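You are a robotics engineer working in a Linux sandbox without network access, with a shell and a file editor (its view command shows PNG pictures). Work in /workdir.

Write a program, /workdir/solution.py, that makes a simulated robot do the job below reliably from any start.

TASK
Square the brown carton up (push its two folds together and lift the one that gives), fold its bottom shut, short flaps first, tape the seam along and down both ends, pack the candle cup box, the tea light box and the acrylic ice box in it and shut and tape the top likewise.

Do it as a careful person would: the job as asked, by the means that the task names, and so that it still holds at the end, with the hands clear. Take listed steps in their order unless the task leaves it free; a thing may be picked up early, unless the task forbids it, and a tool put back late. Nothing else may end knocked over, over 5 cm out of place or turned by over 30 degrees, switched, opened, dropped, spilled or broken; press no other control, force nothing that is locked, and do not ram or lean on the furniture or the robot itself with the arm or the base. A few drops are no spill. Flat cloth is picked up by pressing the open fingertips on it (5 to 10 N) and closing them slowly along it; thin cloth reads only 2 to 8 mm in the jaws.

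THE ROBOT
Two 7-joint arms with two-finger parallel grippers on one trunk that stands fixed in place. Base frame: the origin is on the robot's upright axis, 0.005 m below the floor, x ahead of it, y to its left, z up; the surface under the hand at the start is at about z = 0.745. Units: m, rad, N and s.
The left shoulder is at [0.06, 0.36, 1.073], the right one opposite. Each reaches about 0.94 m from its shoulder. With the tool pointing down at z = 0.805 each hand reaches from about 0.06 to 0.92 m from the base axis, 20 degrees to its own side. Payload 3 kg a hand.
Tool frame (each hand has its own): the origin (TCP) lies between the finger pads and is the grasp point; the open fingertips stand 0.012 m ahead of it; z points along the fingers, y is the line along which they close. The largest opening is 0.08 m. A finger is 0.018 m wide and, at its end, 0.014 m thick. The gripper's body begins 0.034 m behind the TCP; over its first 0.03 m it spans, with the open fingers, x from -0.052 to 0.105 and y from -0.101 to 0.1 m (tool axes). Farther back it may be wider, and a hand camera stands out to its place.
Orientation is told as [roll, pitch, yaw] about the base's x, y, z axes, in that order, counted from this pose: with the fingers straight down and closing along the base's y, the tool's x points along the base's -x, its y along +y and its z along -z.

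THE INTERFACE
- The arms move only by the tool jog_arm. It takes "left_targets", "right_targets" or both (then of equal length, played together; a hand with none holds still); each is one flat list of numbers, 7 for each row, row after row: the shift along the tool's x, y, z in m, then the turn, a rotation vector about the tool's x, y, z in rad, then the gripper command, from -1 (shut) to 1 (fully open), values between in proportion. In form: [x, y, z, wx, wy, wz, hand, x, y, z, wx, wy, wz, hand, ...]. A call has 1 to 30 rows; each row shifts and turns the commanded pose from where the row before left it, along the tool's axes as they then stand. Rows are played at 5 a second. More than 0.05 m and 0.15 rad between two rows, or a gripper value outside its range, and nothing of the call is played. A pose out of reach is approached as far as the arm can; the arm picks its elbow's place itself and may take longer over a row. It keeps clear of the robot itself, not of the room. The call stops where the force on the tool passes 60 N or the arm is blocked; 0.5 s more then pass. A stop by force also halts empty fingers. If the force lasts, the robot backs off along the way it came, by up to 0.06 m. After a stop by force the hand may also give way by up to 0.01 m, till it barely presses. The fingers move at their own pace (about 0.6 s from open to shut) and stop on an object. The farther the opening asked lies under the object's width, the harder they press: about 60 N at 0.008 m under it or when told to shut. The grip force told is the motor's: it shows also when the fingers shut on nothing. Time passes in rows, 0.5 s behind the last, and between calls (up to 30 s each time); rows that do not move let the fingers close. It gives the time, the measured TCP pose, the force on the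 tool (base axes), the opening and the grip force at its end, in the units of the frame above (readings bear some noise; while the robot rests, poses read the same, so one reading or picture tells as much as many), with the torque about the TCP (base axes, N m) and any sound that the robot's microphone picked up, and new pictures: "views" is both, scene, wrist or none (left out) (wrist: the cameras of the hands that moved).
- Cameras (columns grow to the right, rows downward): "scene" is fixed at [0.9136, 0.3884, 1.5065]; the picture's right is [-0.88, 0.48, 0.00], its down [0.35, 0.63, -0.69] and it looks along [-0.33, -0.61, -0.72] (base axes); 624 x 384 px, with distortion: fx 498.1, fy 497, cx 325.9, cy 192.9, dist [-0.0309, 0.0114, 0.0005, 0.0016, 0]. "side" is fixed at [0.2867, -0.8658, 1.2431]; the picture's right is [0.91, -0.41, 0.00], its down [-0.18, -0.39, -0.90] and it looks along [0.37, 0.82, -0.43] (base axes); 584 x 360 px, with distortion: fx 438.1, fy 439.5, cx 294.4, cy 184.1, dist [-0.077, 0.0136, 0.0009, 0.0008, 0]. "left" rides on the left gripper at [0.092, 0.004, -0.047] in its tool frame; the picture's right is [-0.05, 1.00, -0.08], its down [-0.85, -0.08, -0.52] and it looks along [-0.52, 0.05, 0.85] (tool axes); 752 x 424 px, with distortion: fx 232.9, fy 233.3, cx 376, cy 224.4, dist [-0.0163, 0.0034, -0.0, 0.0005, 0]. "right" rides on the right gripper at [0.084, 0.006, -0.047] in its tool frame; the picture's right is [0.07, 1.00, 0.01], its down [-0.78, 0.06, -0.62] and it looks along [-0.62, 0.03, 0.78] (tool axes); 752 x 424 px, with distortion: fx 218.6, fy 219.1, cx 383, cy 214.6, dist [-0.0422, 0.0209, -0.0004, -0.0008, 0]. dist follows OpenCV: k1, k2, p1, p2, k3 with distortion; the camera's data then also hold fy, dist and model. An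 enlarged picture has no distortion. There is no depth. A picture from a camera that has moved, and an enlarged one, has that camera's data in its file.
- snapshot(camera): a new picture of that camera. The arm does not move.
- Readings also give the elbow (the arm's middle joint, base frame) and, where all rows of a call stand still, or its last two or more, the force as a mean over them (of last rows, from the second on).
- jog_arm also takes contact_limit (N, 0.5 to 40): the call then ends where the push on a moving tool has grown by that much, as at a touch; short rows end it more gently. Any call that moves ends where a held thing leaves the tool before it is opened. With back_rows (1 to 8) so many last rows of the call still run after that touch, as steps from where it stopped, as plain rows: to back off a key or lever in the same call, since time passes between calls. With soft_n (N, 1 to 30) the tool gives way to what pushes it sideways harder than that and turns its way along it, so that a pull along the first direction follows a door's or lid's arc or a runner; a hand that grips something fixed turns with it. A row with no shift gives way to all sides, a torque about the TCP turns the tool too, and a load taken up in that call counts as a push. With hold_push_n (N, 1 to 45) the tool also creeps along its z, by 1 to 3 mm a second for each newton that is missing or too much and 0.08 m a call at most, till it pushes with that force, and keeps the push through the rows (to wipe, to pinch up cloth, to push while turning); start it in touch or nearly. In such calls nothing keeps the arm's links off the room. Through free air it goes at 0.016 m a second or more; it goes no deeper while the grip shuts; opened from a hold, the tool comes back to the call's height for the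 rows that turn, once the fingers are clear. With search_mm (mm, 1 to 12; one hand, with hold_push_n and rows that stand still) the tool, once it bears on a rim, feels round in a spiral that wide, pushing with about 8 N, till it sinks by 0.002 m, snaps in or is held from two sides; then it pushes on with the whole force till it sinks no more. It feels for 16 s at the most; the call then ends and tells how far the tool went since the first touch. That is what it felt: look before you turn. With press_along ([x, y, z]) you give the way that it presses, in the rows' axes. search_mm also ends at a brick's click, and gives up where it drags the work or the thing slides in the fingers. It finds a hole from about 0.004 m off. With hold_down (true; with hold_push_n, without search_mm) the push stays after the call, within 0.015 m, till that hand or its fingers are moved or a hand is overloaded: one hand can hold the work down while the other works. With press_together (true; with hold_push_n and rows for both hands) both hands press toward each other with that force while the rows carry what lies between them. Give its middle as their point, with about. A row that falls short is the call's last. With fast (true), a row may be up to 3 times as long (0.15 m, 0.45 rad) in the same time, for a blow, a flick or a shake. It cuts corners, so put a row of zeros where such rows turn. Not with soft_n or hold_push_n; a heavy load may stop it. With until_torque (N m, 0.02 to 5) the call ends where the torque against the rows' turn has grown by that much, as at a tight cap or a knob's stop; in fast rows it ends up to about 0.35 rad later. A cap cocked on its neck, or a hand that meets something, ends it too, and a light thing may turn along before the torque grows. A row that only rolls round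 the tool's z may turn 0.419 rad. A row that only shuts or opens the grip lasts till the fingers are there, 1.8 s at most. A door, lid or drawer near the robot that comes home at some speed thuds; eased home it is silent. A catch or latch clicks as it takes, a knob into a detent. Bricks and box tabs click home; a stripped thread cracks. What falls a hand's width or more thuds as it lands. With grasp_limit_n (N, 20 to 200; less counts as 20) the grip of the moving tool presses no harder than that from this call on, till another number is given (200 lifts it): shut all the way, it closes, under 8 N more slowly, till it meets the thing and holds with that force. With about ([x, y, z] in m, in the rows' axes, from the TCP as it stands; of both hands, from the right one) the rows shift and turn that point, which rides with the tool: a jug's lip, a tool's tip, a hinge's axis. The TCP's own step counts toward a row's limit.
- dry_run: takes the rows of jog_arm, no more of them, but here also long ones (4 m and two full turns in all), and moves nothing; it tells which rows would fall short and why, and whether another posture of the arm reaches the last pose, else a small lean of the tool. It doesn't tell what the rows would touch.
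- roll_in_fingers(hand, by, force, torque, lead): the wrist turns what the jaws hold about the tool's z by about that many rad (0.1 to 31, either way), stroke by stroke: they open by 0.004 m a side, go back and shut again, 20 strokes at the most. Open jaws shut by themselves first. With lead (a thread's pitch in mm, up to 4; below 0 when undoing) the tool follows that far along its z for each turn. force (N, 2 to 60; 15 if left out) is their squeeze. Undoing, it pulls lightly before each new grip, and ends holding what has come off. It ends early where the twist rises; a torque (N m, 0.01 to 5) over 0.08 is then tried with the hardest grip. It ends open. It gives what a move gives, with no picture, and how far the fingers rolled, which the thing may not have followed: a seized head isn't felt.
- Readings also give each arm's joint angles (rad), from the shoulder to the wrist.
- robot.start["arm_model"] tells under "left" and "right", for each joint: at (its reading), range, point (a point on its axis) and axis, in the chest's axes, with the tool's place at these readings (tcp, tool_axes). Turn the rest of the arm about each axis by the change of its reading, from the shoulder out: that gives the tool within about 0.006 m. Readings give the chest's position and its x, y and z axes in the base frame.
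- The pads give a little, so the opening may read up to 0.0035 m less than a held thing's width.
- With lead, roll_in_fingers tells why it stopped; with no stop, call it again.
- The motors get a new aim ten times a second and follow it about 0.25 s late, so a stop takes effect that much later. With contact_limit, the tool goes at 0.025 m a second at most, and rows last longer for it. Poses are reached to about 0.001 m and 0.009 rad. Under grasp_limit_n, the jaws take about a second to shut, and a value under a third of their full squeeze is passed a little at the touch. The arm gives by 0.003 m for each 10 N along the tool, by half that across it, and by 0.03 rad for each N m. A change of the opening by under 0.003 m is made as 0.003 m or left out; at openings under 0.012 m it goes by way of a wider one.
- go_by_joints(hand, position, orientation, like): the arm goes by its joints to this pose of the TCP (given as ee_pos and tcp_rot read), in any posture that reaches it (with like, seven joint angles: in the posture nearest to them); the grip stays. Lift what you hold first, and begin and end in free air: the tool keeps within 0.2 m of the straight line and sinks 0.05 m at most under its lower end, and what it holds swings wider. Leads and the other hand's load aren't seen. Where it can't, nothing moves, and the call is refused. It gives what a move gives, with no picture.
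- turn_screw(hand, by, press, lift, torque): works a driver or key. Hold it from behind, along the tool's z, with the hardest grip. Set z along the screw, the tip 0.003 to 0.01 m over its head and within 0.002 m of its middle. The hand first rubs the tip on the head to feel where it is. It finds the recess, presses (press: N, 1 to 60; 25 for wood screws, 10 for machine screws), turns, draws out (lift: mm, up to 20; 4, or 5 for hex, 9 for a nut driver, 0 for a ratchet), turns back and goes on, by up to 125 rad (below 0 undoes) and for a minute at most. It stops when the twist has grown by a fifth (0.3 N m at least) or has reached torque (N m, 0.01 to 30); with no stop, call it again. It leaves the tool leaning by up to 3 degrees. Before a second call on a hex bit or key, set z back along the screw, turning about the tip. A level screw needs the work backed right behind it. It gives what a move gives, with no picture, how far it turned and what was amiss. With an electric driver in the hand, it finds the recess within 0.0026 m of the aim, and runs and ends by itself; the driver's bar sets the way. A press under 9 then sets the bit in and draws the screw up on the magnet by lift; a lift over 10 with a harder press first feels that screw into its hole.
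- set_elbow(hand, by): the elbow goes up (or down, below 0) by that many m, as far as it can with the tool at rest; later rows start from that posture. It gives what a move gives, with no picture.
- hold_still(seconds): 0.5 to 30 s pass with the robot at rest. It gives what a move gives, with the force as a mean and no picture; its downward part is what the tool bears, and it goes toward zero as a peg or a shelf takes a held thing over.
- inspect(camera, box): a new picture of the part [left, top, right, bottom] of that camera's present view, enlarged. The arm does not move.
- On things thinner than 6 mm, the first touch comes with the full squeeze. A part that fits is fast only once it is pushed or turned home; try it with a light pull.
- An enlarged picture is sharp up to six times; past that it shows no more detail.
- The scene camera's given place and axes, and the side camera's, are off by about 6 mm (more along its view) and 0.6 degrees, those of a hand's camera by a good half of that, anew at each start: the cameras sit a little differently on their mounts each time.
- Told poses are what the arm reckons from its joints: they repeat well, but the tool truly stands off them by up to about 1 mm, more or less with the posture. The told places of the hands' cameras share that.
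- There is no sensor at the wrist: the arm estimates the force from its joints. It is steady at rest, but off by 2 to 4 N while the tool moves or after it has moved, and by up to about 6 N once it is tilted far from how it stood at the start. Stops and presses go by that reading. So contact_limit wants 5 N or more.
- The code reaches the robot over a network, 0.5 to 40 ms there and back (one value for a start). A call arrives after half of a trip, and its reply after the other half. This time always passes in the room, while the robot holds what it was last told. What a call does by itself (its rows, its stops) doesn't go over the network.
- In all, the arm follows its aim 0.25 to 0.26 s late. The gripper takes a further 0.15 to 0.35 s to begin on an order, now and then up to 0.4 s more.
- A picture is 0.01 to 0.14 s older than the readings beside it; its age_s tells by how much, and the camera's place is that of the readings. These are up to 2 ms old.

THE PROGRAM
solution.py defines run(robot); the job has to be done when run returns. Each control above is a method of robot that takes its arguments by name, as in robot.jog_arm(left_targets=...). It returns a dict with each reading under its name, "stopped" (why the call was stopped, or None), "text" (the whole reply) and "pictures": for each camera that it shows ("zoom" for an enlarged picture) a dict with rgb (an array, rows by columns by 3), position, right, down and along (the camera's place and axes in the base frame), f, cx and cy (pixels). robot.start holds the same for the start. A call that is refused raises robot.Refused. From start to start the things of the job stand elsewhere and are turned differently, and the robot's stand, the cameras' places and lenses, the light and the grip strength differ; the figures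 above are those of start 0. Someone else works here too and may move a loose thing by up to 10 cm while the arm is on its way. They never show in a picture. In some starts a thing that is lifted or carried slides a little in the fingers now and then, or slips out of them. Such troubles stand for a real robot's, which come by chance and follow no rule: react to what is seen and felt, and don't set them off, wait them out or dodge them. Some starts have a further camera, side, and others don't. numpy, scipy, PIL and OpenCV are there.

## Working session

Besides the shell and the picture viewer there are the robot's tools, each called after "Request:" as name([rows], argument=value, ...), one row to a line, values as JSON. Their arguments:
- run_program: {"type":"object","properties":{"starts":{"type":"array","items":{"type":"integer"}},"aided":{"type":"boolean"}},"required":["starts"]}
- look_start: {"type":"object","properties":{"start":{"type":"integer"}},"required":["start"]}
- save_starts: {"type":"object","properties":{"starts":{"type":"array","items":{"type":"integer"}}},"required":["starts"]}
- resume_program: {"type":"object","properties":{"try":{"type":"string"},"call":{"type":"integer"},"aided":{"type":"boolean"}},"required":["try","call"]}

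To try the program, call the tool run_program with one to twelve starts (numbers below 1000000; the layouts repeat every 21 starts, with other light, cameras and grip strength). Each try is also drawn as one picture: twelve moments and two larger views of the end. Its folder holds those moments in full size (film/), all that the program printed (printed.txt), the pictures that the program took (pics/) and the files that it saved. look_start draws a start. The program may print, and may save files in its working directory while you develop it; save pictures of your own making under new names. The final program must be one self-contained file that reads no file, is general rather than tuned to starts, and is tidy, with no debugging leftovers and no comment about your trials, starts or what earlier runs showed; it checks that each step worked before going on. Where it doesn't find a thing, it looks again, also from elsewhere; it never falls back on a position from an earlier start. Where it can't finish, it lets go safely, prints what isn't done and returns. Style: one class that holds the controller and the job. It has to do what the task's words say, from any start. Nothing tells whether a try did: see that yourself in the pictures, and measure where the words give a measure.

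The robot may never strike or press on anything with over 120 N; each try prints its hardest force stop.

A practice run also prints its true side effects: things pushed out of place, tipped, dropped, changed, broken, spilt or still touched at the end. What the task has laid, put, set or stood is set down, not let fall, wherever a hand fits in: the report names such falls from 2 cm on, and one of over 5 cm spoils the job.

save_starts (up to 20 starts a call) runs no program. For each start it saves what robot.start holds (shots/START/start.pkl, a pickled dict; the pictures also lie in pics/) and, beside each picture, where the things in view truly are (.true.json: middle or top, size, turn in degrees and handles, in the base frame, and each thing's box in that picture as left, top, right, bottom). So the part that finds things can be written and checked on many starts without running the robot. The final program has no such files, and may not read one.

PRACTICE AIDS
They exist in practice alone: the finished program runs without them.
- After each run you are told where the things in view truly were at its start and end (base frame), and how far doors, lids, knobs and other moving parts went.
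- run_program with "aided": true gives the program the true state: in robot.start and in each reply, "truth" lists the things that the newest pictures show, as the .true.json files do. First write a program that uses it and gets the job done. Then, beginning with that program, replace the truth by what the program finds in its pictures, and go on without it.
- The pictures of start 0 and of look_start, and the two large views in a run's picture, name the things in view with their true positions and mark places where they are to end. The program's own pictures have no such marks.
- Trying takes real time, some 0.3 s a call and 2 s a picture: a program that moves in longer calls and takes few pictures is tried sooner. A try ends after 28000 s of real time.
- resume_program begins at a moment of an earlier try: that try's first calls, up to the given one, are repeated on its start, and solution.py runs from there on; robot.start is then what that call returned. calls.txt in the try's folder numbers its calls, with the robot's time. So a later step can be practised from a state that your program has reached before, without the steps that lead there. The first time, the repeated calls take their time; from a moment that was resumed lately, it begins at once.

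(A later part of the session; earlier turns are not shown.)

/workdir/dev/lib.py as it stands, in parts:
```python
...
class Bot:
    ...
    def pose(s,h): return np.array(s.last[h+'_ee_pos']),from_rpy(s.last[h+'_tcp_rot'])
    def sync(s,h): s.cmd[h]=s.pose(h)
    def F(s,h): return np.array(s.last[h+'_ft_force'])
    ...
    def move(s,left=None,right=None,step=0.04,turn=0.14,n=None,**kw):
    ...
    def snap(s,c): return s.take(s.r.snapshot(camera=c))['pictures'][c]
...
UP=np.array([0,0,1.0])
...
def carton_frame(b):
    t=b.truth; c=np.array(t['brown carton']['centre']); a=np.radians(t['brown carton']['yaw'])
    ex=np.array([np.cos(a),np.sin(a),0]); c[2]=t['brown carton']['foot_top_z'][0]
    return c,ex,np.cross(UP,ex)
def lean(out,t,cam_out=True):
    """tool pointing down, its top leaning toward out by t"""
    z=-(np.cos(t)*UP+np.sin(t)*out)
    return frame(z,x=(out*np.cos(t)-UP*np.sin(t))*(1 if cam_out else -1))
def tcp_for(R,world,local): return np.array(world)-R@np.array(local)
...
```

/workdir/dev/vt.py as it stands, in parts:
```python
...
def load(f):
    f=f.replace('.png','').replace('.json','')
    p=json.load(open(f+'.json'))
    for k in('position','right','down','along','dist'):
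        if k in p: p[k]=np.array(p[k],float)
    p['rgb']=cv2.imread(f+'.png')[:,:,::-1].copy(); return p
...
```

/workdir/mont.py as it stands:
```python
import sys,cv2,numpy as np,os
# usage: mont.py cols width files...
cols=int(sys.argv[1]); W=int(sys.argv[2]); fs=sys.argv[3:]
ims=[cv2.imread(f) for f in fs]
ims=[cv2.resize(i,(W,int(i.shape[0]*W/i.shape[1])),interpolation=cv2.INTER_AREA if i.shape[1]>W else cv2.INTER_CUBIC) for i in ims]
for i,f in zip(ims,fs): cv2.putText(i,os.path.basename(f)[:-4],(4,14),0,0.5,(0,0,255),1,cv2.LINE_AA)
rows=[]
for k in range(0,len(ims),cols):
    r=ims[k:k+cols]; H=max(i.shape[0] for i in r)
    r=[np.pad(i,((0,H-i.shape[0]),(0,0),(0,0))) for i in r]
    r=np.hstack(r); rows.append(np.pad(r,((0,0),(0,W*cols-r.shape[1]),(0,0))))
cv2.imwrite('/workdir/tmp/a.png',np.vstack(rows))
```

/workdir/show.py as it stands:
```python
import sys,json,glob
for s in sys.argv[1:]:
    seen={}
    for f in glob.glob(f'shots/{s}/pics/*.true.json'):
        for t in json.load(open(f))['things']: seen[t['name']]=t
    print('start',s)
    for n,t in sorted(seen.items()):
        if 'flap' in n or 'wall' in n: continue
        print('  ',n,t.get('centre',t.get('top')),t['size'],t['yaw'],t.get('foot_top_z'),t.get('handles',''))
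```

Request:
run_program(starts=[0], aided=true)

```text
start 0: the program ran to its end; ended at 133 s after 155 calls; force stops 18, the hardest at 167 N; side effects: none; picture: runs/013_start0/film.png
truly, at the start (base frame, m): brown carton middle [0.578, -0.151, 0.747], turned -114.0 degrees; candle cup box middle [0.765, 0.006, 0.766], turned -137.0 degrees; brown carton inside top [0.537, -0.133, 0.816], turned -114.0 degrees; tea light box middle [0.529, 0.085, 0.764], turned 107.0 degrees; acrylic ice box middle [0.431, 0.057, 0.765], turned -87.0 degrees; brown carton back top flap middle [0.601, -0.309, 0.755], turned to 0.0 degrees (shut 90.0, open 0.0); brown carton right top flap middle [0.587, -0.333, 0.749], turned to -0.0 degrees (shut 90.0, open 0.0); brown carton back wall middle [0.523, -0.275, 0.755], turned to 178.0 degrees (shut 90.0, open 0.0); brown carton right wall middle [0.512, -0.3, 0.749], turned to 2.0 degrees (shut 90.0, open 0.0); red tape gun middle [0.661, -0.464, 0.774], turned 61.0 degrees; brown carton front top flap middle [0.655, -0.185, 0.747], turned to 0.0 degrees (shut 90.0, open 0.0); brown carton left top flap middle [0.663, -0.158, 0.753], turned to 0.0 degrees (shut 90.0, open 0.0); brown carton back bottom flap middle [0.445, -0.241, 0.755], turned to 0.0 degrees (shut 90.0, open 0.0); brown carton left wall middle [0.589, -0.126, 0.753], turned to 2.0 degrees (shut 90.0, open 0.0); brown carton right bottom flap middle [0.438, -0.267, 0.749], turned to -0.0 degrees (shut 90.0, open 0.0); brown carton front bottom flap middle [0.5, -0.117, 0.747], turned to 0.0 degrees (shut 90.0, open 0.0)
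truly, at the end (base frame, m): brown carton middle [0.578, -0.151, 0.747], turned -114.0 degrees; candle cup box middle [0.765, 0.006, 0.766], turned -137.0 degrees; brown carton inside top [0.537, -0.133, 0.816], turned -114.0 degrees; tea light box middle [0.518, 0.135, 0.764], turned 106.0 degrees; acrylic ice box middle [0.431, 0.057, 0.765], turned -87.0 degrees; brown carton left wall middle [0.589, -0.126, 0.753], turned to 2.0 degrees (shut 90.0, open 0.0); brown carton left top flap middle [0.663, -0.158, 0.753], turned to 0.0 degrees (shut 90.0, open 0.0); brown carton right wall middle [0.512, -0.3, 0.749], turned to 2.0 degrees (shut 90.0, open 0.0); brown carton left bottom flap middle [0.514, -0.093, 0.753], turned to 0.0 degrees (shut 90.0, open 0.0); brown carton back wall middle [0.523, -0.275, 0.755], turned to 178.0 degrees (shut 90.0, open 0.0); brown carton front top flap middle [0.655, -0.185, 0.747], turned to 0.0 degrees (shut 90.0, open 0.0); brown carton right bottom flap middle [0.438, -0.267, 0.749], turned to -0.0 degrees (shut 90.0, open 0.0); brown carton right top flap middle [0.587, -0.333, 0.749], turned to -0.0 degrees (shut 90.0, open 0.0); brown carton front bottom flap middle [0.5, -0.117, 0.747], turned to 0.0 degrees (shut 90.0, open 0.0); brown carton back bottom flap middle [0.445, -0.241, 0.755], turned to 0.0 degrees (shut 90.0, open 0.0); brown carton back top flap middle [0.601, -0.309, 0.755], turned to 0.0 degrees (shut 90.0, open 0.0)
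truly, parts that move: brown carton back top flap turns from 90 (shut) to 0 (open) degrees: 0 at the start, 0 to 0 on the way, 0 at the end; brown carton right top flap turns from 90 (shut) to 0 (open) degrees: -0 at the start, -0 to -0 on the way, -0 at the end; brown carton back wall turns from 90 (shut) to 0 (open) degrees: 178 at the start, 178 to 178 on the way, 178 at the end; brown carton right wall turns from 90 (shut) to 0 (open) degrees: 2 at the start, 2 to 2 on the way, 2 at the end; brown carton front top flap turns from 90 (shut) to 0 (open) degrees: 0 at the start, 0 to 0 on the way, 0 at the end; brown carton left top flap turns from 90 (shut) to 0 (open) degrees: 0 at the start, 0 to 0 on the way, 0 at the end; brown carton back bottom flap turns from 90 (shut) to 0 (open) degrees: 0 at the start, 0 to 0 on the way, 0 at the end; brown carton left wall turns from 90 (shut) to 0 (open) degrees: 2 at the start, 2 to 2 on the way, 2 at the end
 approached as far as the arm can: row 3 (row 3: joint 5, 6 at its end (1 is at the shoulder); short by 0.003 m and 0.07 rad)', 'stops so far: 16, the hardest at 167 N']
OFF left 0.040800884348126606
OFF right 0.026930762886875757
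STOP stopped in row 5 (left hand): the force on the tool passed i
NOTE ['stops so far: 17, the hardest at 167 N']
NOTE ['stops so far: 17, the hardest at 167 N']
NOTE ['stops so far: 17, the hardest at 167 N']
NOTE ['stops so far: 17, the hardest at 167 N']
NOTE ['stops so far: 17, the hardest at 167 N']
NOTE ['stops so far: 17, the hardest at 167 N']
NOTE ['stops so far: 17, the hardest at 167 N']
NOTE ['stops so far: 17, the hardest at 167 N']
NOTE ['stops so far: 17, the hardest at 167 N']
NOTE ['stops so far: 17, the hardest at 167 N']
NOTE ['stops so far: 17, the hardest at 167 N']
NOTE ['stops so far: 17, the hardest at 167 N']
-10 20 1: F=-3 th=2.0 tilt=0 | F=-2 th=2.0 tilt=0 | F=-2 th=2.0 tilt=0 | after 2.0
NOTE ['left hand out of reach, approached as far as the arm can: row 1 (row 1: joint 5, 6 at its end (1 is at the shoulder); short by 0.003 m and 0.07 rad)', 'stops so far: 17, the hardest at 167 N']
OFF left 0.03145006410596735
OFF right 0.018248674510429615
STOP stopped in row 5 (left hand): the force on the tool passed i
NOTE ['left hand out of reach, approached as far as the arm can: row 1 (row 1: joint 6 at its end (1 is at the shoulder); short by 0.003 m and 0.0 rad)', 'stops so far: 18, the hardest at 167 N']
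NOTE ['stops so far: 18, the hardest at 167 N']
OFF left 0.012409115051279613
NOTE ['stops so far: 18, the hardest at 167 N']
NOTE ['stops so far: 18, the hardest at 167 N']
NOTE ['left hand out of reach, approached as far as the arm can: row 1 (row 1: joint 6 at its end (1 is at the shoulder); short by 0.003 m and 0.0 rad)', 'stops so far: 18, the hardest at 167 N']
OFF left 0.015000000000000001
NOTE ['stops so far: 18, the hardest at 167 N']
NOTE ['stops so far: 18, the hardest at 167 N']
NOTE ['stops so far: 18, the hardest at 167 N']
OFF left 0.01800000000000002
NOTE ['stops so far: 18, the hardest at 167 N']
NOTE ['stops so far: 18, the hardest at 167 N']
NOTE ['stops so far: 18, the hardest at 167 N']
NOTE ['left hand out of reach, approached as far as the arm can: row 1 (row 1: joint 6 at its end (1 is at the shoulder); short by 0.03 m and 0.0 rad)', 'stops so far: 18, the hardest at 167 N']
OFF left 0.03000033333148153
0 35 1: F=-1 th=2.0 tilt=0 | F=-1 th=2.0 tilt=0 | F=-1 th=2.0 tilt=0 | after 2.0
```

```bash
cd /workdir; grep -v "^NOTE \['stops so" runs/013_start0/printed.txt | head -8 | cut -c1-400; python3 mont.py 4 400 runs/013_start0/film/0[1-4]*.png
```

```text
NOTE ['right hand out of reach, approached as far as the arm can: row 10 (row 10: joint 5 at its end (1 is at the shoulder); short by 0.005 m and 0.105 rad)']
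OFF left 0.0721310502076433
OFF right 0.07761336320877246
NOTE ['right hand out of reach, approached as far as the arm can: row 2 (row 2: joint 5 at its end (1 is at the shoulder); short by 0.011 m and 0.0 rad)']
OFF left 0.06609014248923895
OFF right 0.07884011064534611
10 10 1: F=-0 th=2.0 tilt=0 | F=-0 th=2.0 tilt=0 | F=-1 th=2.0 tilt=0 | after 2.0
NOTE ['right hand out of reach, approached as far as the arm can: row 1 (row 1: joint 5 at its end (1 is at the shoulder); short by 0.005 m and 0.087 rad)']
```

View /workdir/tmp/a.png

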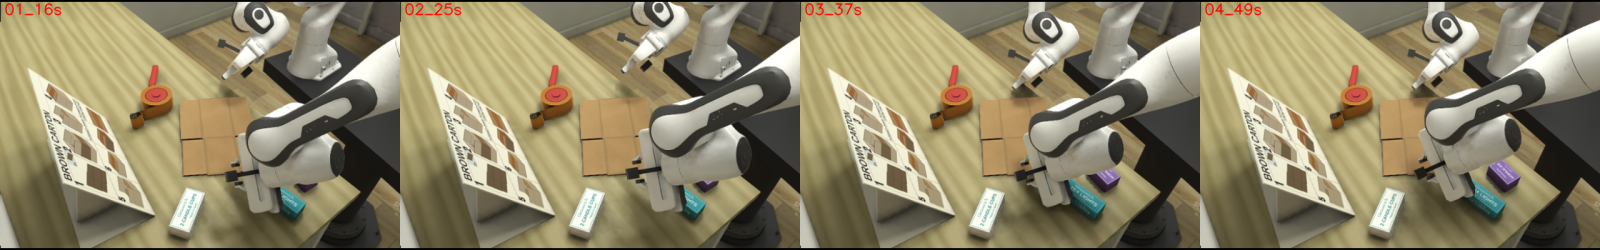

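```bash
cd /workdir && ls && ls dev runs && cat dev/lib.py && cat dev/e2.py
```

```text
__pycache__
dev
mont.py
pics
runs
shots
show.py
solution.py
start0
tmp
dev:
e1.py
e2.py
e3.py
lib.py
mk.sh
vt.py

runs:
003_start0
004_start0
005_start0
006_start0
007_start0
008_start0
009_start0
010_start0
011_start0
012_start0
013_start0
import numpy as np, cv2, time, pickle
from scipy.spatial.transform import Rotation as Rot, Slerp
np.set_printoptions(precision=4, suppress=True, linewidth=200)
DOWN = np.diag([-1.0, 1.0, -1.0])
def unit(v):
    v=np.asarray(v,float); return v/np.linalg.norm(v)
def Rz(a): return Rot.from_euler('z',a).as_matrix()
def Rax(ax,a): return Rot.from_rotvec(unit(ax)*a).as_matrix()
def frame(z,x=None,y=None):
    z=unit(z)
    if x is not None:
        x=np.asarray(x,float); x=unit(x-z*(x@z)); y=np.cross(z,x)
    else:
        y=np.asarray(y,float); y=unit(y-z*(y@z)); x=np.cross(y,z)
    return np.column_stack([x,y,z])
def to_rpy(R): return Rot.from_matrix(R@DOWN.T).as_euler('xyz')
def from_rpy(r): return Rot.from_euler('xyz',r).as_matrix()@DOWN
class Bot:
    def __init__(s,robot):
        s.r=robot; s.last=robot.start; s.truth={}
        s.cmd={}; s.grip={}
        s.take(robot.start)
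        for h in('left','right'):
            s.sync(h); s.grip[h]=1.0 if s.last[h+'_finger_gap']>0.075 else (-1.0 if s.last[h+'_finger_force']>5 else s.last[h+'_finger_gap']/0.04-1)
    def take(s,o):
        if 'left_ee_pos' in o: s.last=o
        t=o.get('truth')
        if t:
            if isinstance(t,dict): t=t.get('things',[])
            for x in t: s.truth[x['name']]=x
        return o
    def pose(s,h): return np.array(s.last[h+'_ee_pos']),from_rpy(s.last[h+'_tcp_rot'])
    def sync(s,h): s.cmd[h]=s.pose(h)
    def F(s,h): return np.array(s.last[h+'_ft_force'])
    def show(s,tag=''):
        o=s.last
        print(tag,'t=%.1f'%o['time'],'stopped',o.get('stopped'))
        for h in('left','right'):
            print('   ',h[0],np.array(o[h+'_ee_pos']),np.array(o[h+'_tcp_rot']),'F',np.array(o[h+'_ft_force']),'M',np.array(o[h+'_moment']),'gap',o[h+'_finger_gap'],o[h+'_finger_force'],'q',np.round(o[h+'_joint angles'],2))
    def play(s,paths,**kw):
        """paths: hand -> list of (p,R,grip), equal length"""
        n=len(next(iter(paths.values())))
        for i in range(0,n,30):
            args={}
            for h,P in paths.items():
                p,R=s.cmd[h]; rows=[]
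                for (q,S,g) in P[i:i+30]:
                    rows+= list(R.T@(q-p))+list(Rot.from_matrix(R.T@S).as_rotvec())+[g]
                    p,R=q,S
                args[h+'_targets']=[float(x) for x in rows]
                s.cmd[h]=(p,R); s.grip[h]=g
            k=dict(kw)
            if i+30<n: k.pop('views',None)
            o=s.take(s.r.jog_arm(**args,**k))
            if o['stopped']:
                for h in paths: s.sync(h)
                print('STOP',o['stopped'][:60])
                return o
            odd=[l for l in o['text'].split('\n') if not l.startswith(('time','left_','right_','chest','left joints allow','right joints allow'))]
            if odd: print('NOTE',odd)
            for h in paths:
                e=np.linalg.norm(s.pose(h)[0]-s.cmd[h][0])
                if e>0.012: print('OFF',h,e); s.sync(h)
        return o
    def move(s,left=None,right=None,step=0.04,turn=0.14,n=None,**kw):
        T={h:t for h,t in(('left',left),('right',right)) if t is not None}
        N=1; full={}
        for h,t in T.items():
            p0,R0=s.cmd[h]
            t=list(t)+[None]*(3-len(t))
            p=p0 if t[0] is None else np.array(t[0],float); R=R0 if t[1] is None else t[1]; g=s.grip[h] if t[2] is None else t[2]
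            full[h]=(p,R,g)
            N=max(N,int(np.ceil(np.linalg.norm(p-p0)/step)),int(np.ceil(Rot.from_matrix(R0.T@R).magnitude()/turn)))
        N=max(N,n or 1); paths={}
        for h,(p,R,g) in full.items():
            p0,R0=s.cmd[h]; w=Rot.from_matrix(R0.T@R).as_rotvec()
            paths[h]=[(p0+(p-p0)*k/N,R0@Rot.from_rotvec(w*k/N).as_matrix(),g) for k in range(1,N+1)]
        return s.play(paths,**kw)
    def snap(s,c): return s.take(s.r.snapshot(camera=c))['pictures'][c]
def project(pic,P):
    P=np.atleast_2d(np.asarray(P,float))-pic['position']
    z=P@pic['along']; x=P@pic['right']/z; y=P@pic['down']/z
    d=pic.get('dist')
    if d is not None:
        r2=x*x+y*y; k=1+d[0]*r2+d[1]*r2*r2
        x,y=x*k+2*d[2]*x*y+d[3]*(r2+2*x*x), y*k+d[2]*(r2+2*y*y)+2*d[3]*x*y
    return np.stack([pic['cx']+pic['f']*x,pic['cy']+pic.get('fy',pic['f'])*y],-1)
def zoom_at(b,cam,P,rad):
    pic=b.last_pic[cam]
def cam_in_tool(b,h):
    pic=b.r.start['pictures'].get(h) if b.r.start.get('pictures') else None
    if pic is None:
        pic=b.snap(h); p,R=b.pose(h)
    else:
        p=np.array(b.r.start[h+'_ee_pos']); R=from_rpy(b.r.start[h+'_tcp_rot'])
    return R.T@(pic['position']-p), R.T@np.column_stack([pic['right'],pic['down'],pic['along']])
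def look_pose(b,h,pos,along,down):
    t,C=cam_in_tool(b,h)
    W=frame(along,y=down); R=W@C.T
    return np.array(pos)-R@t,R
def zoom(b,cam,P,rad):
    pic=b.snap(cam); uv=project(pic,P)[0]; d=np.linalg.norm(np.array(P)-pic['position']); r=rad/d*pic['f']
    H,W=pic['rgb'].shape[:2]
    box=[int(max(0,uv[0]-r*W/H)),int(max(0,uv[1]-r)),int(min(W,uv[0]+r*W/H)),int(min(H,uv[1]+r))]
    return b.r.inspect(camera=cam,box=box)['pictures']['zoom']
UP=np.array([0,0,1.0])
def angles(b,cam='scene',tag=''):
    b.truth={k:v for k,v in b.truth.items() if 'carton' not in k}
    for c in cam.split(): b.snap(c)
    t=b.truth
    s=' '.join('%s=%.0f'%(''.join(w[:2] if i==0 else w[0] for i,w in enumerate(k.split()[2:])),v['now']) for k,v in sorted(t.items()) if 'now' in v)
    c=t.get('brown carton',{})
    print('##',tag,s,c.get('centre'),c.get('yaw'),c.get('tilt'))
def carton_frame(b):
    t=b.truth; c=np.array(t['brown carton']['centre']); a=np.radians(t['brown carton']['yaw'])
    ex=np.array([np.cos(a),np.sin(a),0]); c[2]=t['brown carton']['foot_top_z'][0]
    return c,ex,np.cross(UP,ex)
def lean(out,t,cam_out=True):
    """tool pointing down, its top leaning toward out by t"""
    z=-(np.cos(t)*UP+np.sin(t)*out)
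    return frame(z,x=(out*np.cos(t)-UP*np.sin(t))*(1 if cam_out else -1))
def tcp_for(R,world,local): return np.array(world)-R@np.array(local)
ROLLER=np.array([-0.1785,-0.030,0.0])
def gun_R(d,toward,phi):
    """d: roller axis (tool z), toward: direction to the surface"""
    d=unit(d); m=np.cross(d,toward)*1.0
    u=np.cos(phi)*toward+np.sin(phi)*m
    return frame(d,x=-u)
def pick_gun(b,g,yaw):
    u=np.array([np.cos(yaw),np.sin(yaw),0]); n=np.cross(UP,u)
    R=Rz(yaw)@DOWN; p=g-0.037*u-0.0205*n+UP*0.001
    b.move(right=(p+UP*0.1,R,0.5)); b.move(right=(p,),step=0.02)
    b.move(right=(None,None,-1.0),n=2); b.show('gripped')
    b.move(right=(p+UP*0.15,),step=0.02); b.show('lifted')
    return p,R
def run(robot):
    b=Bot(robot)
    c,ex,ey=carton_frame(b)
    P=c+ex*0.23-ey*0.05+UP*0.006
    cam=P-ey*0.07+ex*0.13+UP*0.12
    b.move(right=look_pose(b,'right',cam,P-cam,-UP)); 
    P=c-ex*0.095-ey*0.05+UP*0.004
    cam=P-ey*0.04-ex*0.13+UP*0.15
    b.move(left=look_pose(b,'left',cam,P-cam,-UP)); 
    b.move(left=(b.cmd['left'][0]+UP*0.06,),right=(b.cmd['right'][0]+UP*0.06,))
    tip=np.array([-0.009,0,0.0095])
    def trial(ll,lr,hl=0.001,hr=0.001):
        b.snap('scene'); c,ex,ey=carton_frame(b)
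        RL=lean(-ex,np.radians(ll)); RR=lean(ex,np.radians(lr))
        def low(R): return -min((R@np.array(p))[2] for p in([0.0065,0,0.012],[-0.0065,0,0.012],[0.009,0,0.0095],[-0.009,0,0.0095]))+(R@tip)[2]
        pl=c-ex*0.105+UP*(low(RL)+hl); pr=c+ex*0.24+UP*(low(RR)+hr)
        b.move(left=(tcp_for(RL,pl+UP*0.03,tip),RL,0.0),right=(tcp_for(RR,pr+UP*0.03,tip),RR,0.0))
        b.move(left=(tcp_for(RL,pl,tip),),right=(tcp_for(RR,pr,tip),),step=0.015)
        b.move(left=(b.cmd['left'][0]+ex*0.010,),right=(b.cmd['right'][0]-ex*0.010,),step=0.004)
        L,R=b.cmd['left'][0],b.cmd['right'][0]; out='%d %d %.0f:'%(ll,lr,hl*1000)
        for pre in(0.005,0.01,0.016):
            b.move(left=(L+ex*pre/2,),right=(R-ex*pre/2,),step=0.003)
            b.move(right=(R-ex*pre/2+UP*0.008,),step=0.003); b.snap('scene')
            out+=' F=%.0f th=%.1f tilt=%d |'%(b.F('right')@ex,b.truth['brown carton left wall']['now'],b.truth['brown carton']['tilt'])
            th=b.truth['brown carton left wall']['now']
            b.move(right=(R-ex*pre/2,),step=0.003)
            if th>3: break
        b.move(left=(L-ex*0.01,),right=(R+ex*0.01,),step=0.005)
        b.move(left=(b.cmd['left'][0]+UP*0.03,),right=(b.cmd['right'][0]+UP*0.03,)); b.snap('scene')
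        print(out,'after',b.truth['brown carton left wall']['now'])
    for a in[(10,10),(0,20),(0,0),(-10,0),(0,-10),(-10,-10),(-10,20),(0,35)]: trial(*a)
```

View /workdir/start0/pics/000_scene.png

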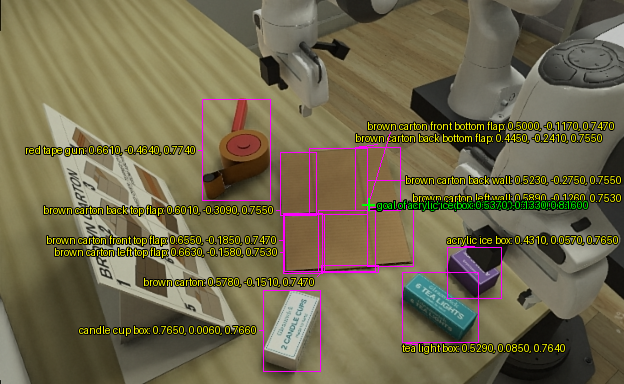

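```bash
cd /workdir && python3 -c "
import pickle,pprint
s=pickle.load(open('shots/0/start.pkl','rb'))
pprint.pprint(s['arm_model'],width=200)
print(s['text'])
"; python3 show.py 0; cat runs/013_start0/printed.txt | cut -c1-400 | head -20
```

```text
{'left': {'at': [0.25674, 0.0199, 0.08849, 2.20522, -0.00209, 0.9163, 0.34558],
          'axis': [[0.0, 0.0, -1.0], [0.2539, 0.9672, 0.0], [-0.0193, 0.0051, -0.9998], [0.3383, 0.941, -0.0018], [-0.7463, 0.2695, 0.6086], [0.3396, 0.9406, 0.0], [-0.0002, 0.0001, 1.0]],
          'point': [[0.06, 0.36, 0.0], [0.06, 0.36, 0.0], [0.0661, 0.3584, 0.3159], [0.1437, 0.3305, 0.3143], [0.4776, 0.2101, 0.1461], [0.4776, 0.2101, 0.1461], [0.5604, 0.1802, 0.0391]],
          'range': [[-2.86234, 2.86234], [-1.72788, 1.72788], [-2.86234, 2.86234], [0.10472, 3.03687], [-2.86234, 2.86234], [-0.57596, 3.12414], [-3.64774, 2.07694]],
          'slides': [False, False, False, False, False, False, False],
          'tcp': [0.5604, 0.1802, -0.0609],
          'tool_axes': [[-1.0, 0.001, -0.0002], [0.001, 1.0, -0.0001], [0.0002, -0.0001, -1.0]]},
 'right': {'at': [0.08482, 0.10158, 0.03124, 2.1766, -0.00262, 0.86376, 0.11851],
           'axis': [[0.0, 0.0, 1.0], [-0.0847, 0.9964, 0.0], [0.1011, 0.0086, 0.9948], [-0.1156, 0.9933, 0.0032], [0.7548, 0.0899, -0.6498], [-0.1173, 0.9931, 0.0011], [-0.0005, 0.0011, -1.0]],
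           'point': [[0.06, -0.36, 0.0], [0.06, -0.36, 0.0], [0.0919, -0.3573, 0.3144], [0.1735, -0.3478, 0.306], [0.5166, -0.3073, 0.1192], [0.5166, -0.3073, 0.1192], [0.6039, -0.2968, 0.0122]],
           'range': [[-2.86234, 2.86234], [-1.72788, 1.72788], [-2.86234, 2.86234], [0.10472, 3.03687], [-2.86234, 2.86234], [-0.57596, 3.12414], [-3.64774, 2.07694]],
           'slides': [False, False, False, False, False, False, False],
           'tcp': [0.6039, -0.2967, -0.0878],
           'tool_axes': [[-1.0, 0.0009, 0.0005], [0.0009, 1.0, 0.0011], [-0.0005, 0.0011, -1.0]]}}
time: 0.0
left_ee_pos: [0.5604, 0.1801, 1.0121]
left_tcp_rot: [0.0, 0.001, -0.002]
left_ft_force: [0.0, 0.0, 0.0]
left_moment: [0.0, 0.0, 0.0]
left_finger_gap: 0.08
left_finger_force: 0.1
left_joint angles: [0.257, 0.019, 0.089, 2.204, -0.002, 0.916, 0.346]
left_elbow: [0.1441, 0.33, 1.387]
right_ee_pos: [0.6037, -0.2967, 0.9851]
right_tcp_rot: [0.002, 0.0, -0.002]
right_ft_force: [0.0, 0.0, 0.0]
right_moment: [0.0, 0.0, 0.0]
right_finger_gap: 0.08
right_finger_force: 0.0
right_joint angles: [0.086, 0.101, 0.031, 2.176, -0.003, 0.864, 0.119]
right_elbow: [0.1731, -0.348, 1.379]
chest position: [-0.0, 0.0001, 1.073]
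chest axes: [[1.0, -0.0001, 0.0], [0.0001, 1.0, 0.0], [0.0, 0.0, 1.0]]
start 0
   acrylic ice box [0.431, 0.057, 0.765] [0.075, 0.05, 0.04] -87.0 [0.745, 0.785] 
   brown carton [0.578, -0.151, 0.747] [0.19, 0.101, 0.004] -114.0 [0.745, 0.748] 
   brown carton inside [0.537, -0.133, 0.816] [0.178, 0.123] -114.0 None 
   candle cup box [0.765, 0.006, 0.766] [0.115, 0.052, 0.042] -137.0 [0.745, 0.787] 
   red tape gun [0.661, -0.464, 0.774] [0.307, 0.125, 0.058] 61.0 [0.745, 0.803] [[0.631, -0.554, 0.774]]
   tea light box [0.529, 0.085, 0.764] [0.12, 0.042, 0.038] 107.0 [0.745, 0.783] 
NOTE ['right hand out of reach, approached as far as the arm can: row 10 (row 10: joint 5 at its end (1 is at the shoulder); short by 0.005 m and 0.105 rad)']
OFF left 0.0721310502076433
OFF right 0.07761336320877246
NOTE ['right hand out of reach, approached as far as the arm can: row 2 (row 2: joint 5 at its end (1 is at the shoulder); short by 0.011 m and 0.0 rad)']
OFF left 0.06609014248923895
OFF right 0.07884011064534611
10 10 1: F=-0 th=2.0 tilt=0 | F=-0 th=2.0 tilt=0 | F=-1 th=2.0 tilt=0 | after 2.0
NOTE ['right hand out of reach, approached as far as the arm can: row 1 (row 1: joint 5 at its end (1 is at the shoulder); short by 0.005 m and 0.087 rad)']
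OFF left 0.06279054943667152
OFF right 0.0732873834499637
STOP stopped in row 7 (right hand): the force on the tool passed 
NOTE ['right hand out of reach, approached as far as the arm can: row 2 (row 2: joint 5 at its end (1 is at the shoulder); short by 0.004 m and 0.0 rad)', 'stops so far: 1, the hardest at 106 N']
NOTE ['stops so far: 1, the hardest at 106 N']
NOTE ['stops so far: 1, the hardest at 106 N']
STOP stopped in row 3 (right hand): the force on the tool passed 
NOTE ['stops so far: 2, the hardest at 106 N']
OFF right 0.012191627551672643
NOTE ['stops so far: 2, the hardest at 106 N']
NOTE ['stops so far: 2, the hardest at 106 N']
OFF right 0.012191627551672643
```

```bash
cd /workdir && cat > dev/kin.py <<'EOF'
import numpy as np
from scipy.spatial.transform import Rotation as Rot
class Arm:
    def __init__(s,start,h):
        m=start['arm_model'][h]
        s.q0=np.array(m['at']); s.ax=np.array(m['axis']); s.ax/=np.linalg.norm(s.ax,axis=1)[:,None]
        C=np.array(start['chest axes']).T; o=np.array(start['chest position'])
        s.ax=s.ax@C.T; s.pt=np.array(m['point'])@C.T+o; s.tcp=C@np.array(m['tcp'])+o
        s.R=Rot.from_matrix(C@np.array(m['tool_axes']).T).as_matrix(); s.lo,s.hi=np.array(m['range']).T
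    def fk(s,q):
        R=np.eye(3); t=np.zeros(3); A=[];P=[]
        S=Rot.from_rotvec(s.ax*(np.asarray(q)-s.q0)[:,None]).as_matrix()
        for i in range(7):
            A.append(R@s.ax[i]); P.append(R@s.pt[i]+t)
            t=t+R@(s.pt[i]-S[i]@s.pt[i]); R=R@S[i]
        return R@s.tcp+t,R@s.R,np.array(A),np.array(P)
    def ik(s,p,R,q,it=60,null=0.1):
        q=np.array(q,float); mid=(s.lo+s.hi)/2; half=(s.hi-s.lo)/2
        for k in range(it):
            pp,RR,A,P=s.fk(q)
            e=np.r_[p-pp,0.3*Rot.from_matrix(R@RR.T).as_rotvec()]
            J=np.vstack([np.cross(A,pp-P).T,0.3*A.T])
            Ji=J.T@np.linalg.inv(J@J.T+1e-4*np.eye(6))
            u=(q-mid)/half
            g=-null*u**5*(k<it-8)
            dq=Ji@e+(np.eye(7)-Ji@J)@g
            dq*=min(1,0.3/(np.abs(dq).max()+1e-9))
            q=np.clip(q+dq,s.lo,s.hi)
            if np.abs(dq).max()<2e-4: break
        pp,RR,_,_=s.fk(q)
        return q,np.linalg.norm(p-pp)+0.3*Rot.from_matrix(R@RR.T).magnitude()
    def margin(s,q): return np.minimum(q-s.lo,s.hi-q).min()
    def best(s,p,R,n=12,seed=0):
        rng=np.random.default_rng(seed); out=[]
        for i in range(n):
            q,e=s.ik(p,R,s.q0+(rng.normal(size=7)*0.8 if i else 0))
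            if e<1e-3: out.append((s.margin(q),q))
        return sorted(out,key=lambda a:-a[0])
EOF
python3 - <<'EOF'
import re
s=open('/workdir/dev/lib.py').read()
old=s[s.index("            if o['stopped']:\n                for h in paths: s.sync(h)"):s.index("    def move(s")]
new='''            s.short='out of reach' in o['text']
            if o['stopped'] or s.short:
                for h in paths: s.sync(h)
                if s.short: print('SHORT',[l[:200] for l in o['text'].split('\\n') if 'out of reach' in l])
                elif not s.quiet: print('STOP',o['stopped'][:90])
                return o
            odd=[l[:200] for l in o['text'].split('\\n') if not l.startswith(('time','left_','right_','chest','left joints allow','right joints allow','stops so far'))]
            if odd: print('NOTE',odd)
            for h in paths:
                e=np.linalg.norm(s.pose(h)[0]-s.cmd[h][0])
                if e>0.02: print('OFF',h,e); s.sync(h)
        return o
'''
s=s.replace(old,new).replace("s.cmd={}; s.grip={}","s.cmd={}; s.grip={}; s.quiet=False; s.short=False")
open('/workdir/dev/lib.py','w').write(s)
EOF
cat dev/mk.sh; cat runs/007_start0/printed.txt | cut -c1-220 | head -40; cat runs/011_start0/printed.txt | cut -c1-220 | head -30
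```

```text
#!/bin/bash
cd /workdir; cat dev/lib.py "$@" > solution.py; python3 -m py_compile solution.py
preload t=13.9 stopped None
    l [ 0.6245 -0.0501  0.7594] [-0.002  0.006 -1.984] F [ 0.3  3.4 -0.2] M [ 0.22 -0.26 -0.03] gap 0.04 0.0 q [ 0.38  0.93  0.3   1.53 -0.36  0.74 -1.15]
    r [ 0.4824 -0.3651  0.7616] [-0.002 -0.347  1.152] F [-0.8 -3.3  0.9] M [ 0.01  0.2  -0.02] gap 0.04 0.1 q [-0.04  0.39  0.06  2.52  1.32  0.3  -2.41]
[0.6 4.9 1.1] [-1.  -3.5  0.6]
## 10 babf=0 batf=0 baw=178 frbf=0 frtf=0 lebf=0 letf=0 lew=2 ribf=-0 ritf=-0 riw=2 [0.582, -0.144, 0.752] -114.0 3
[ 2.2 10.6  0.7] [ -4.1 -10.    3.5]
## 25 babf=0 batf=0 baw=178 frbf=0 frtf=-0 lebf=0 letf=0 lew=2 ribf=-0 ritf=-0 riw=2 [0.584, -0.14, 0.762] -114.0 9
[ 1.6  5.  -0.2] [-1.4 -4.9  3. ]
## 45 babf=0 batf=0 baw=134 frbf=0 frtf=0 lebf=0 letf=0 lew=46 ribf=-0 ritf=-0 riw=46 [0.581, -0.145, 0.747] -114.0 0
## rel babf=0 batf=0 baw=166 frbf=0 frtf=0 lebf=0 letf=0 lew=14 ribf=-0 ritf=-0 riw=14 [0.58, -0.148, 0.747] -114.0 0
##  babf=0 batf=0 baw=166 frbf=0 frtf=0 lebf=0 letf=0 lew=14 ribf=-0 ritf=-0 riw=14 [0.58, -0.148, 0.747] -114.0 0
STOP stopped in row 9 (right hand): the force on the tool changed by as much as was asked; the commanded pose now lies on the row's line, as far along as the tool got
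[1.4 5.2 0.7] [-2.4 -6.   1.3]
[ 3.5 12.3  1. ] [ -6.2 -14.3   2.9]
## (25, 0, 10, 0) babf=0 batf=0 baw=178 frbf=0 frtf=0 lebf=0 letf=0 lew=2 ribf=-0 ritf=-0 riw=2 [0.582, -0.141, 0.762] -114.0 9
STOP stopped in row 8 (right hand): the force on the tool passed its limit at 67 N (the readings are from after the stop); the commanded pose is now the measured one
[-0.7  0.2  2.4] [ 0.1 -0.6  1.1]
## (55, 0, 15, 0.002) babf=0 batf=0 baw=178 frbf=0 frtf=0 lebf=0 letf=0 lew=2 ribf=-0 ritf=-0 riw=2 [0.586, -0.133, 0.747] -114.0 0
[-0.5 -0.1  0.5] [0.  0.2 1.6]
## (90, 12, 32, 0.008) babf=0 batf=0 baw=178 frbf=0 frtf=0 lebf=0 letf=0 lew=2 ribf=-0 ritf=-0 riw=2 [0.579, -0.146, 0.747] -114.0 0
[-0.3  0.6  0.5] [-0.4 -0.5  2.2]
## (122, 32, 42, 0.012) babf=0 batf=0 baw=178 frbf=0 frtf=0 lebf=0 letf=0 lew=2 ribf=-0 ritf=-0 riw=2 [0.579, -0.146, 0.747] -114.0 0
[-0.7  0.   1.6] [0.7 0.1 2. ]
## (100, 12, 42, 0.014) babf=0 batf=0 baw=178 frbf=0 frtf=0 lebf=0 letf=0 lew=2 ribf=-0 ritf=-0 riw=2 [0.579, -0.146, 0.747] -114.0 0
[-2.7 -0.8  6.7] [0.7 0.1 1.9]
## (88, 0, 42, 0.018) babf=0 batf=0 baw=178 frbf=0 frtf=0 lebf=0 letf=0 lew=2 ribf=-0 ritf=-0 riw=2 [0.579, -0.146, 0.747] -114.0 0
## rel babf=0 batf=0 baw=178 frbf=0 frtf=0 lebf=0 letf=0 lew=2 ribf=-0 ritf=-0 riw=2 [0.579, -0.146, 0.747] -114.0 0
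##  babf=0 batf=0 baw=178 frbf=0 frtf=0 lebf=0 letf=0 lew=2 ribf=-0 ritf=-0 riw=2 [0.579, -0.146, 0.747] -114.0 0
```

```bash
cd /workdir && cat > dev/e2.py <<'EOF'
def run(robot):
    b=Bot(robot)
    tip=np.array([-0.009,0,0.0095])
    def trial(ll,lr,hl=0.001,hr=0.001):
        b.snap('scene'); c,ex,ey=carton_frame(b)
        RL=lean(-ex,np.radians(ll)); RR=lean(ex,np.radians(lr))
        def low(R): return -min((R@np.array(p))[2] for p in([0.0065,0,0.012],[-0.0065,0,0.012],[0.009,0,0.0095],[-0.009,0,0.0095]))+(R@tip)[2]
        pl=c-ex*0.105+UP*(low(RL)+hl); pr=c+ex*0.24+UP*(low(RR)+hr)
        b.move(left=(tcp_for(RL,pl+UP*0.03,tip),RL,0.0),right=(tcp_for(RR,pr+UP*0.03,tip),RR,0.0))
        b.move(left=(tcp_for(RL,pl,tip),),right=(tcp_for(RR,pr,tip),),step=0.015)
        b.move(left=(b.cmd['left'][0]+ex*0.010,),right=(b.cmd['right'][0]-ex*0.010,),step=0.004)
        L,R=b.cmd['left'][0],b.cmd['right'][0]; out='%d %d %.0f:'%(ll,lr,hl*1000)
        for pre in(0.005,0.012,0.02):
            b.move(left=(L+ex*pre/2,),right=(R-ex*pre/2,),step=0.003)
            F0=b.F('right')@ex
            b.move(right=(R-ex*pre/2+UP*0.008,),step=0.003); b.snap('scene')
            out+=' F=%.0f,%.0f th=%.1f tilt=%d |'%(F0,b.F('right')@ex,b.truth['brown carton left wall']['now'],b.truth['brown carton']['tilt'])
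            th=b.truth['brown carton left wall']['now']
            b.move(right=(R-ex*pre/2,),step=0.003)
            if th>3: break
        b.move(left=(L-ex*0.01,),right=(R+ex*0.01,),step=0.005)
        b.move(left=(b.cmd['left'][0]+UP*0.03,),right=(b.cmd['right'][0]+UP*0.03,)); b.snap('scene')
        print(out,'after',b.truth['brown carton left wall']['now'])
    for a in[(10,10),(0,0),(-10,0),(0,-10),(-10,-10),(0,20),(-10,20)]: trial(*a)
EOF
dev/mk.sh dev/e2.py
```

```text
(no output)
```

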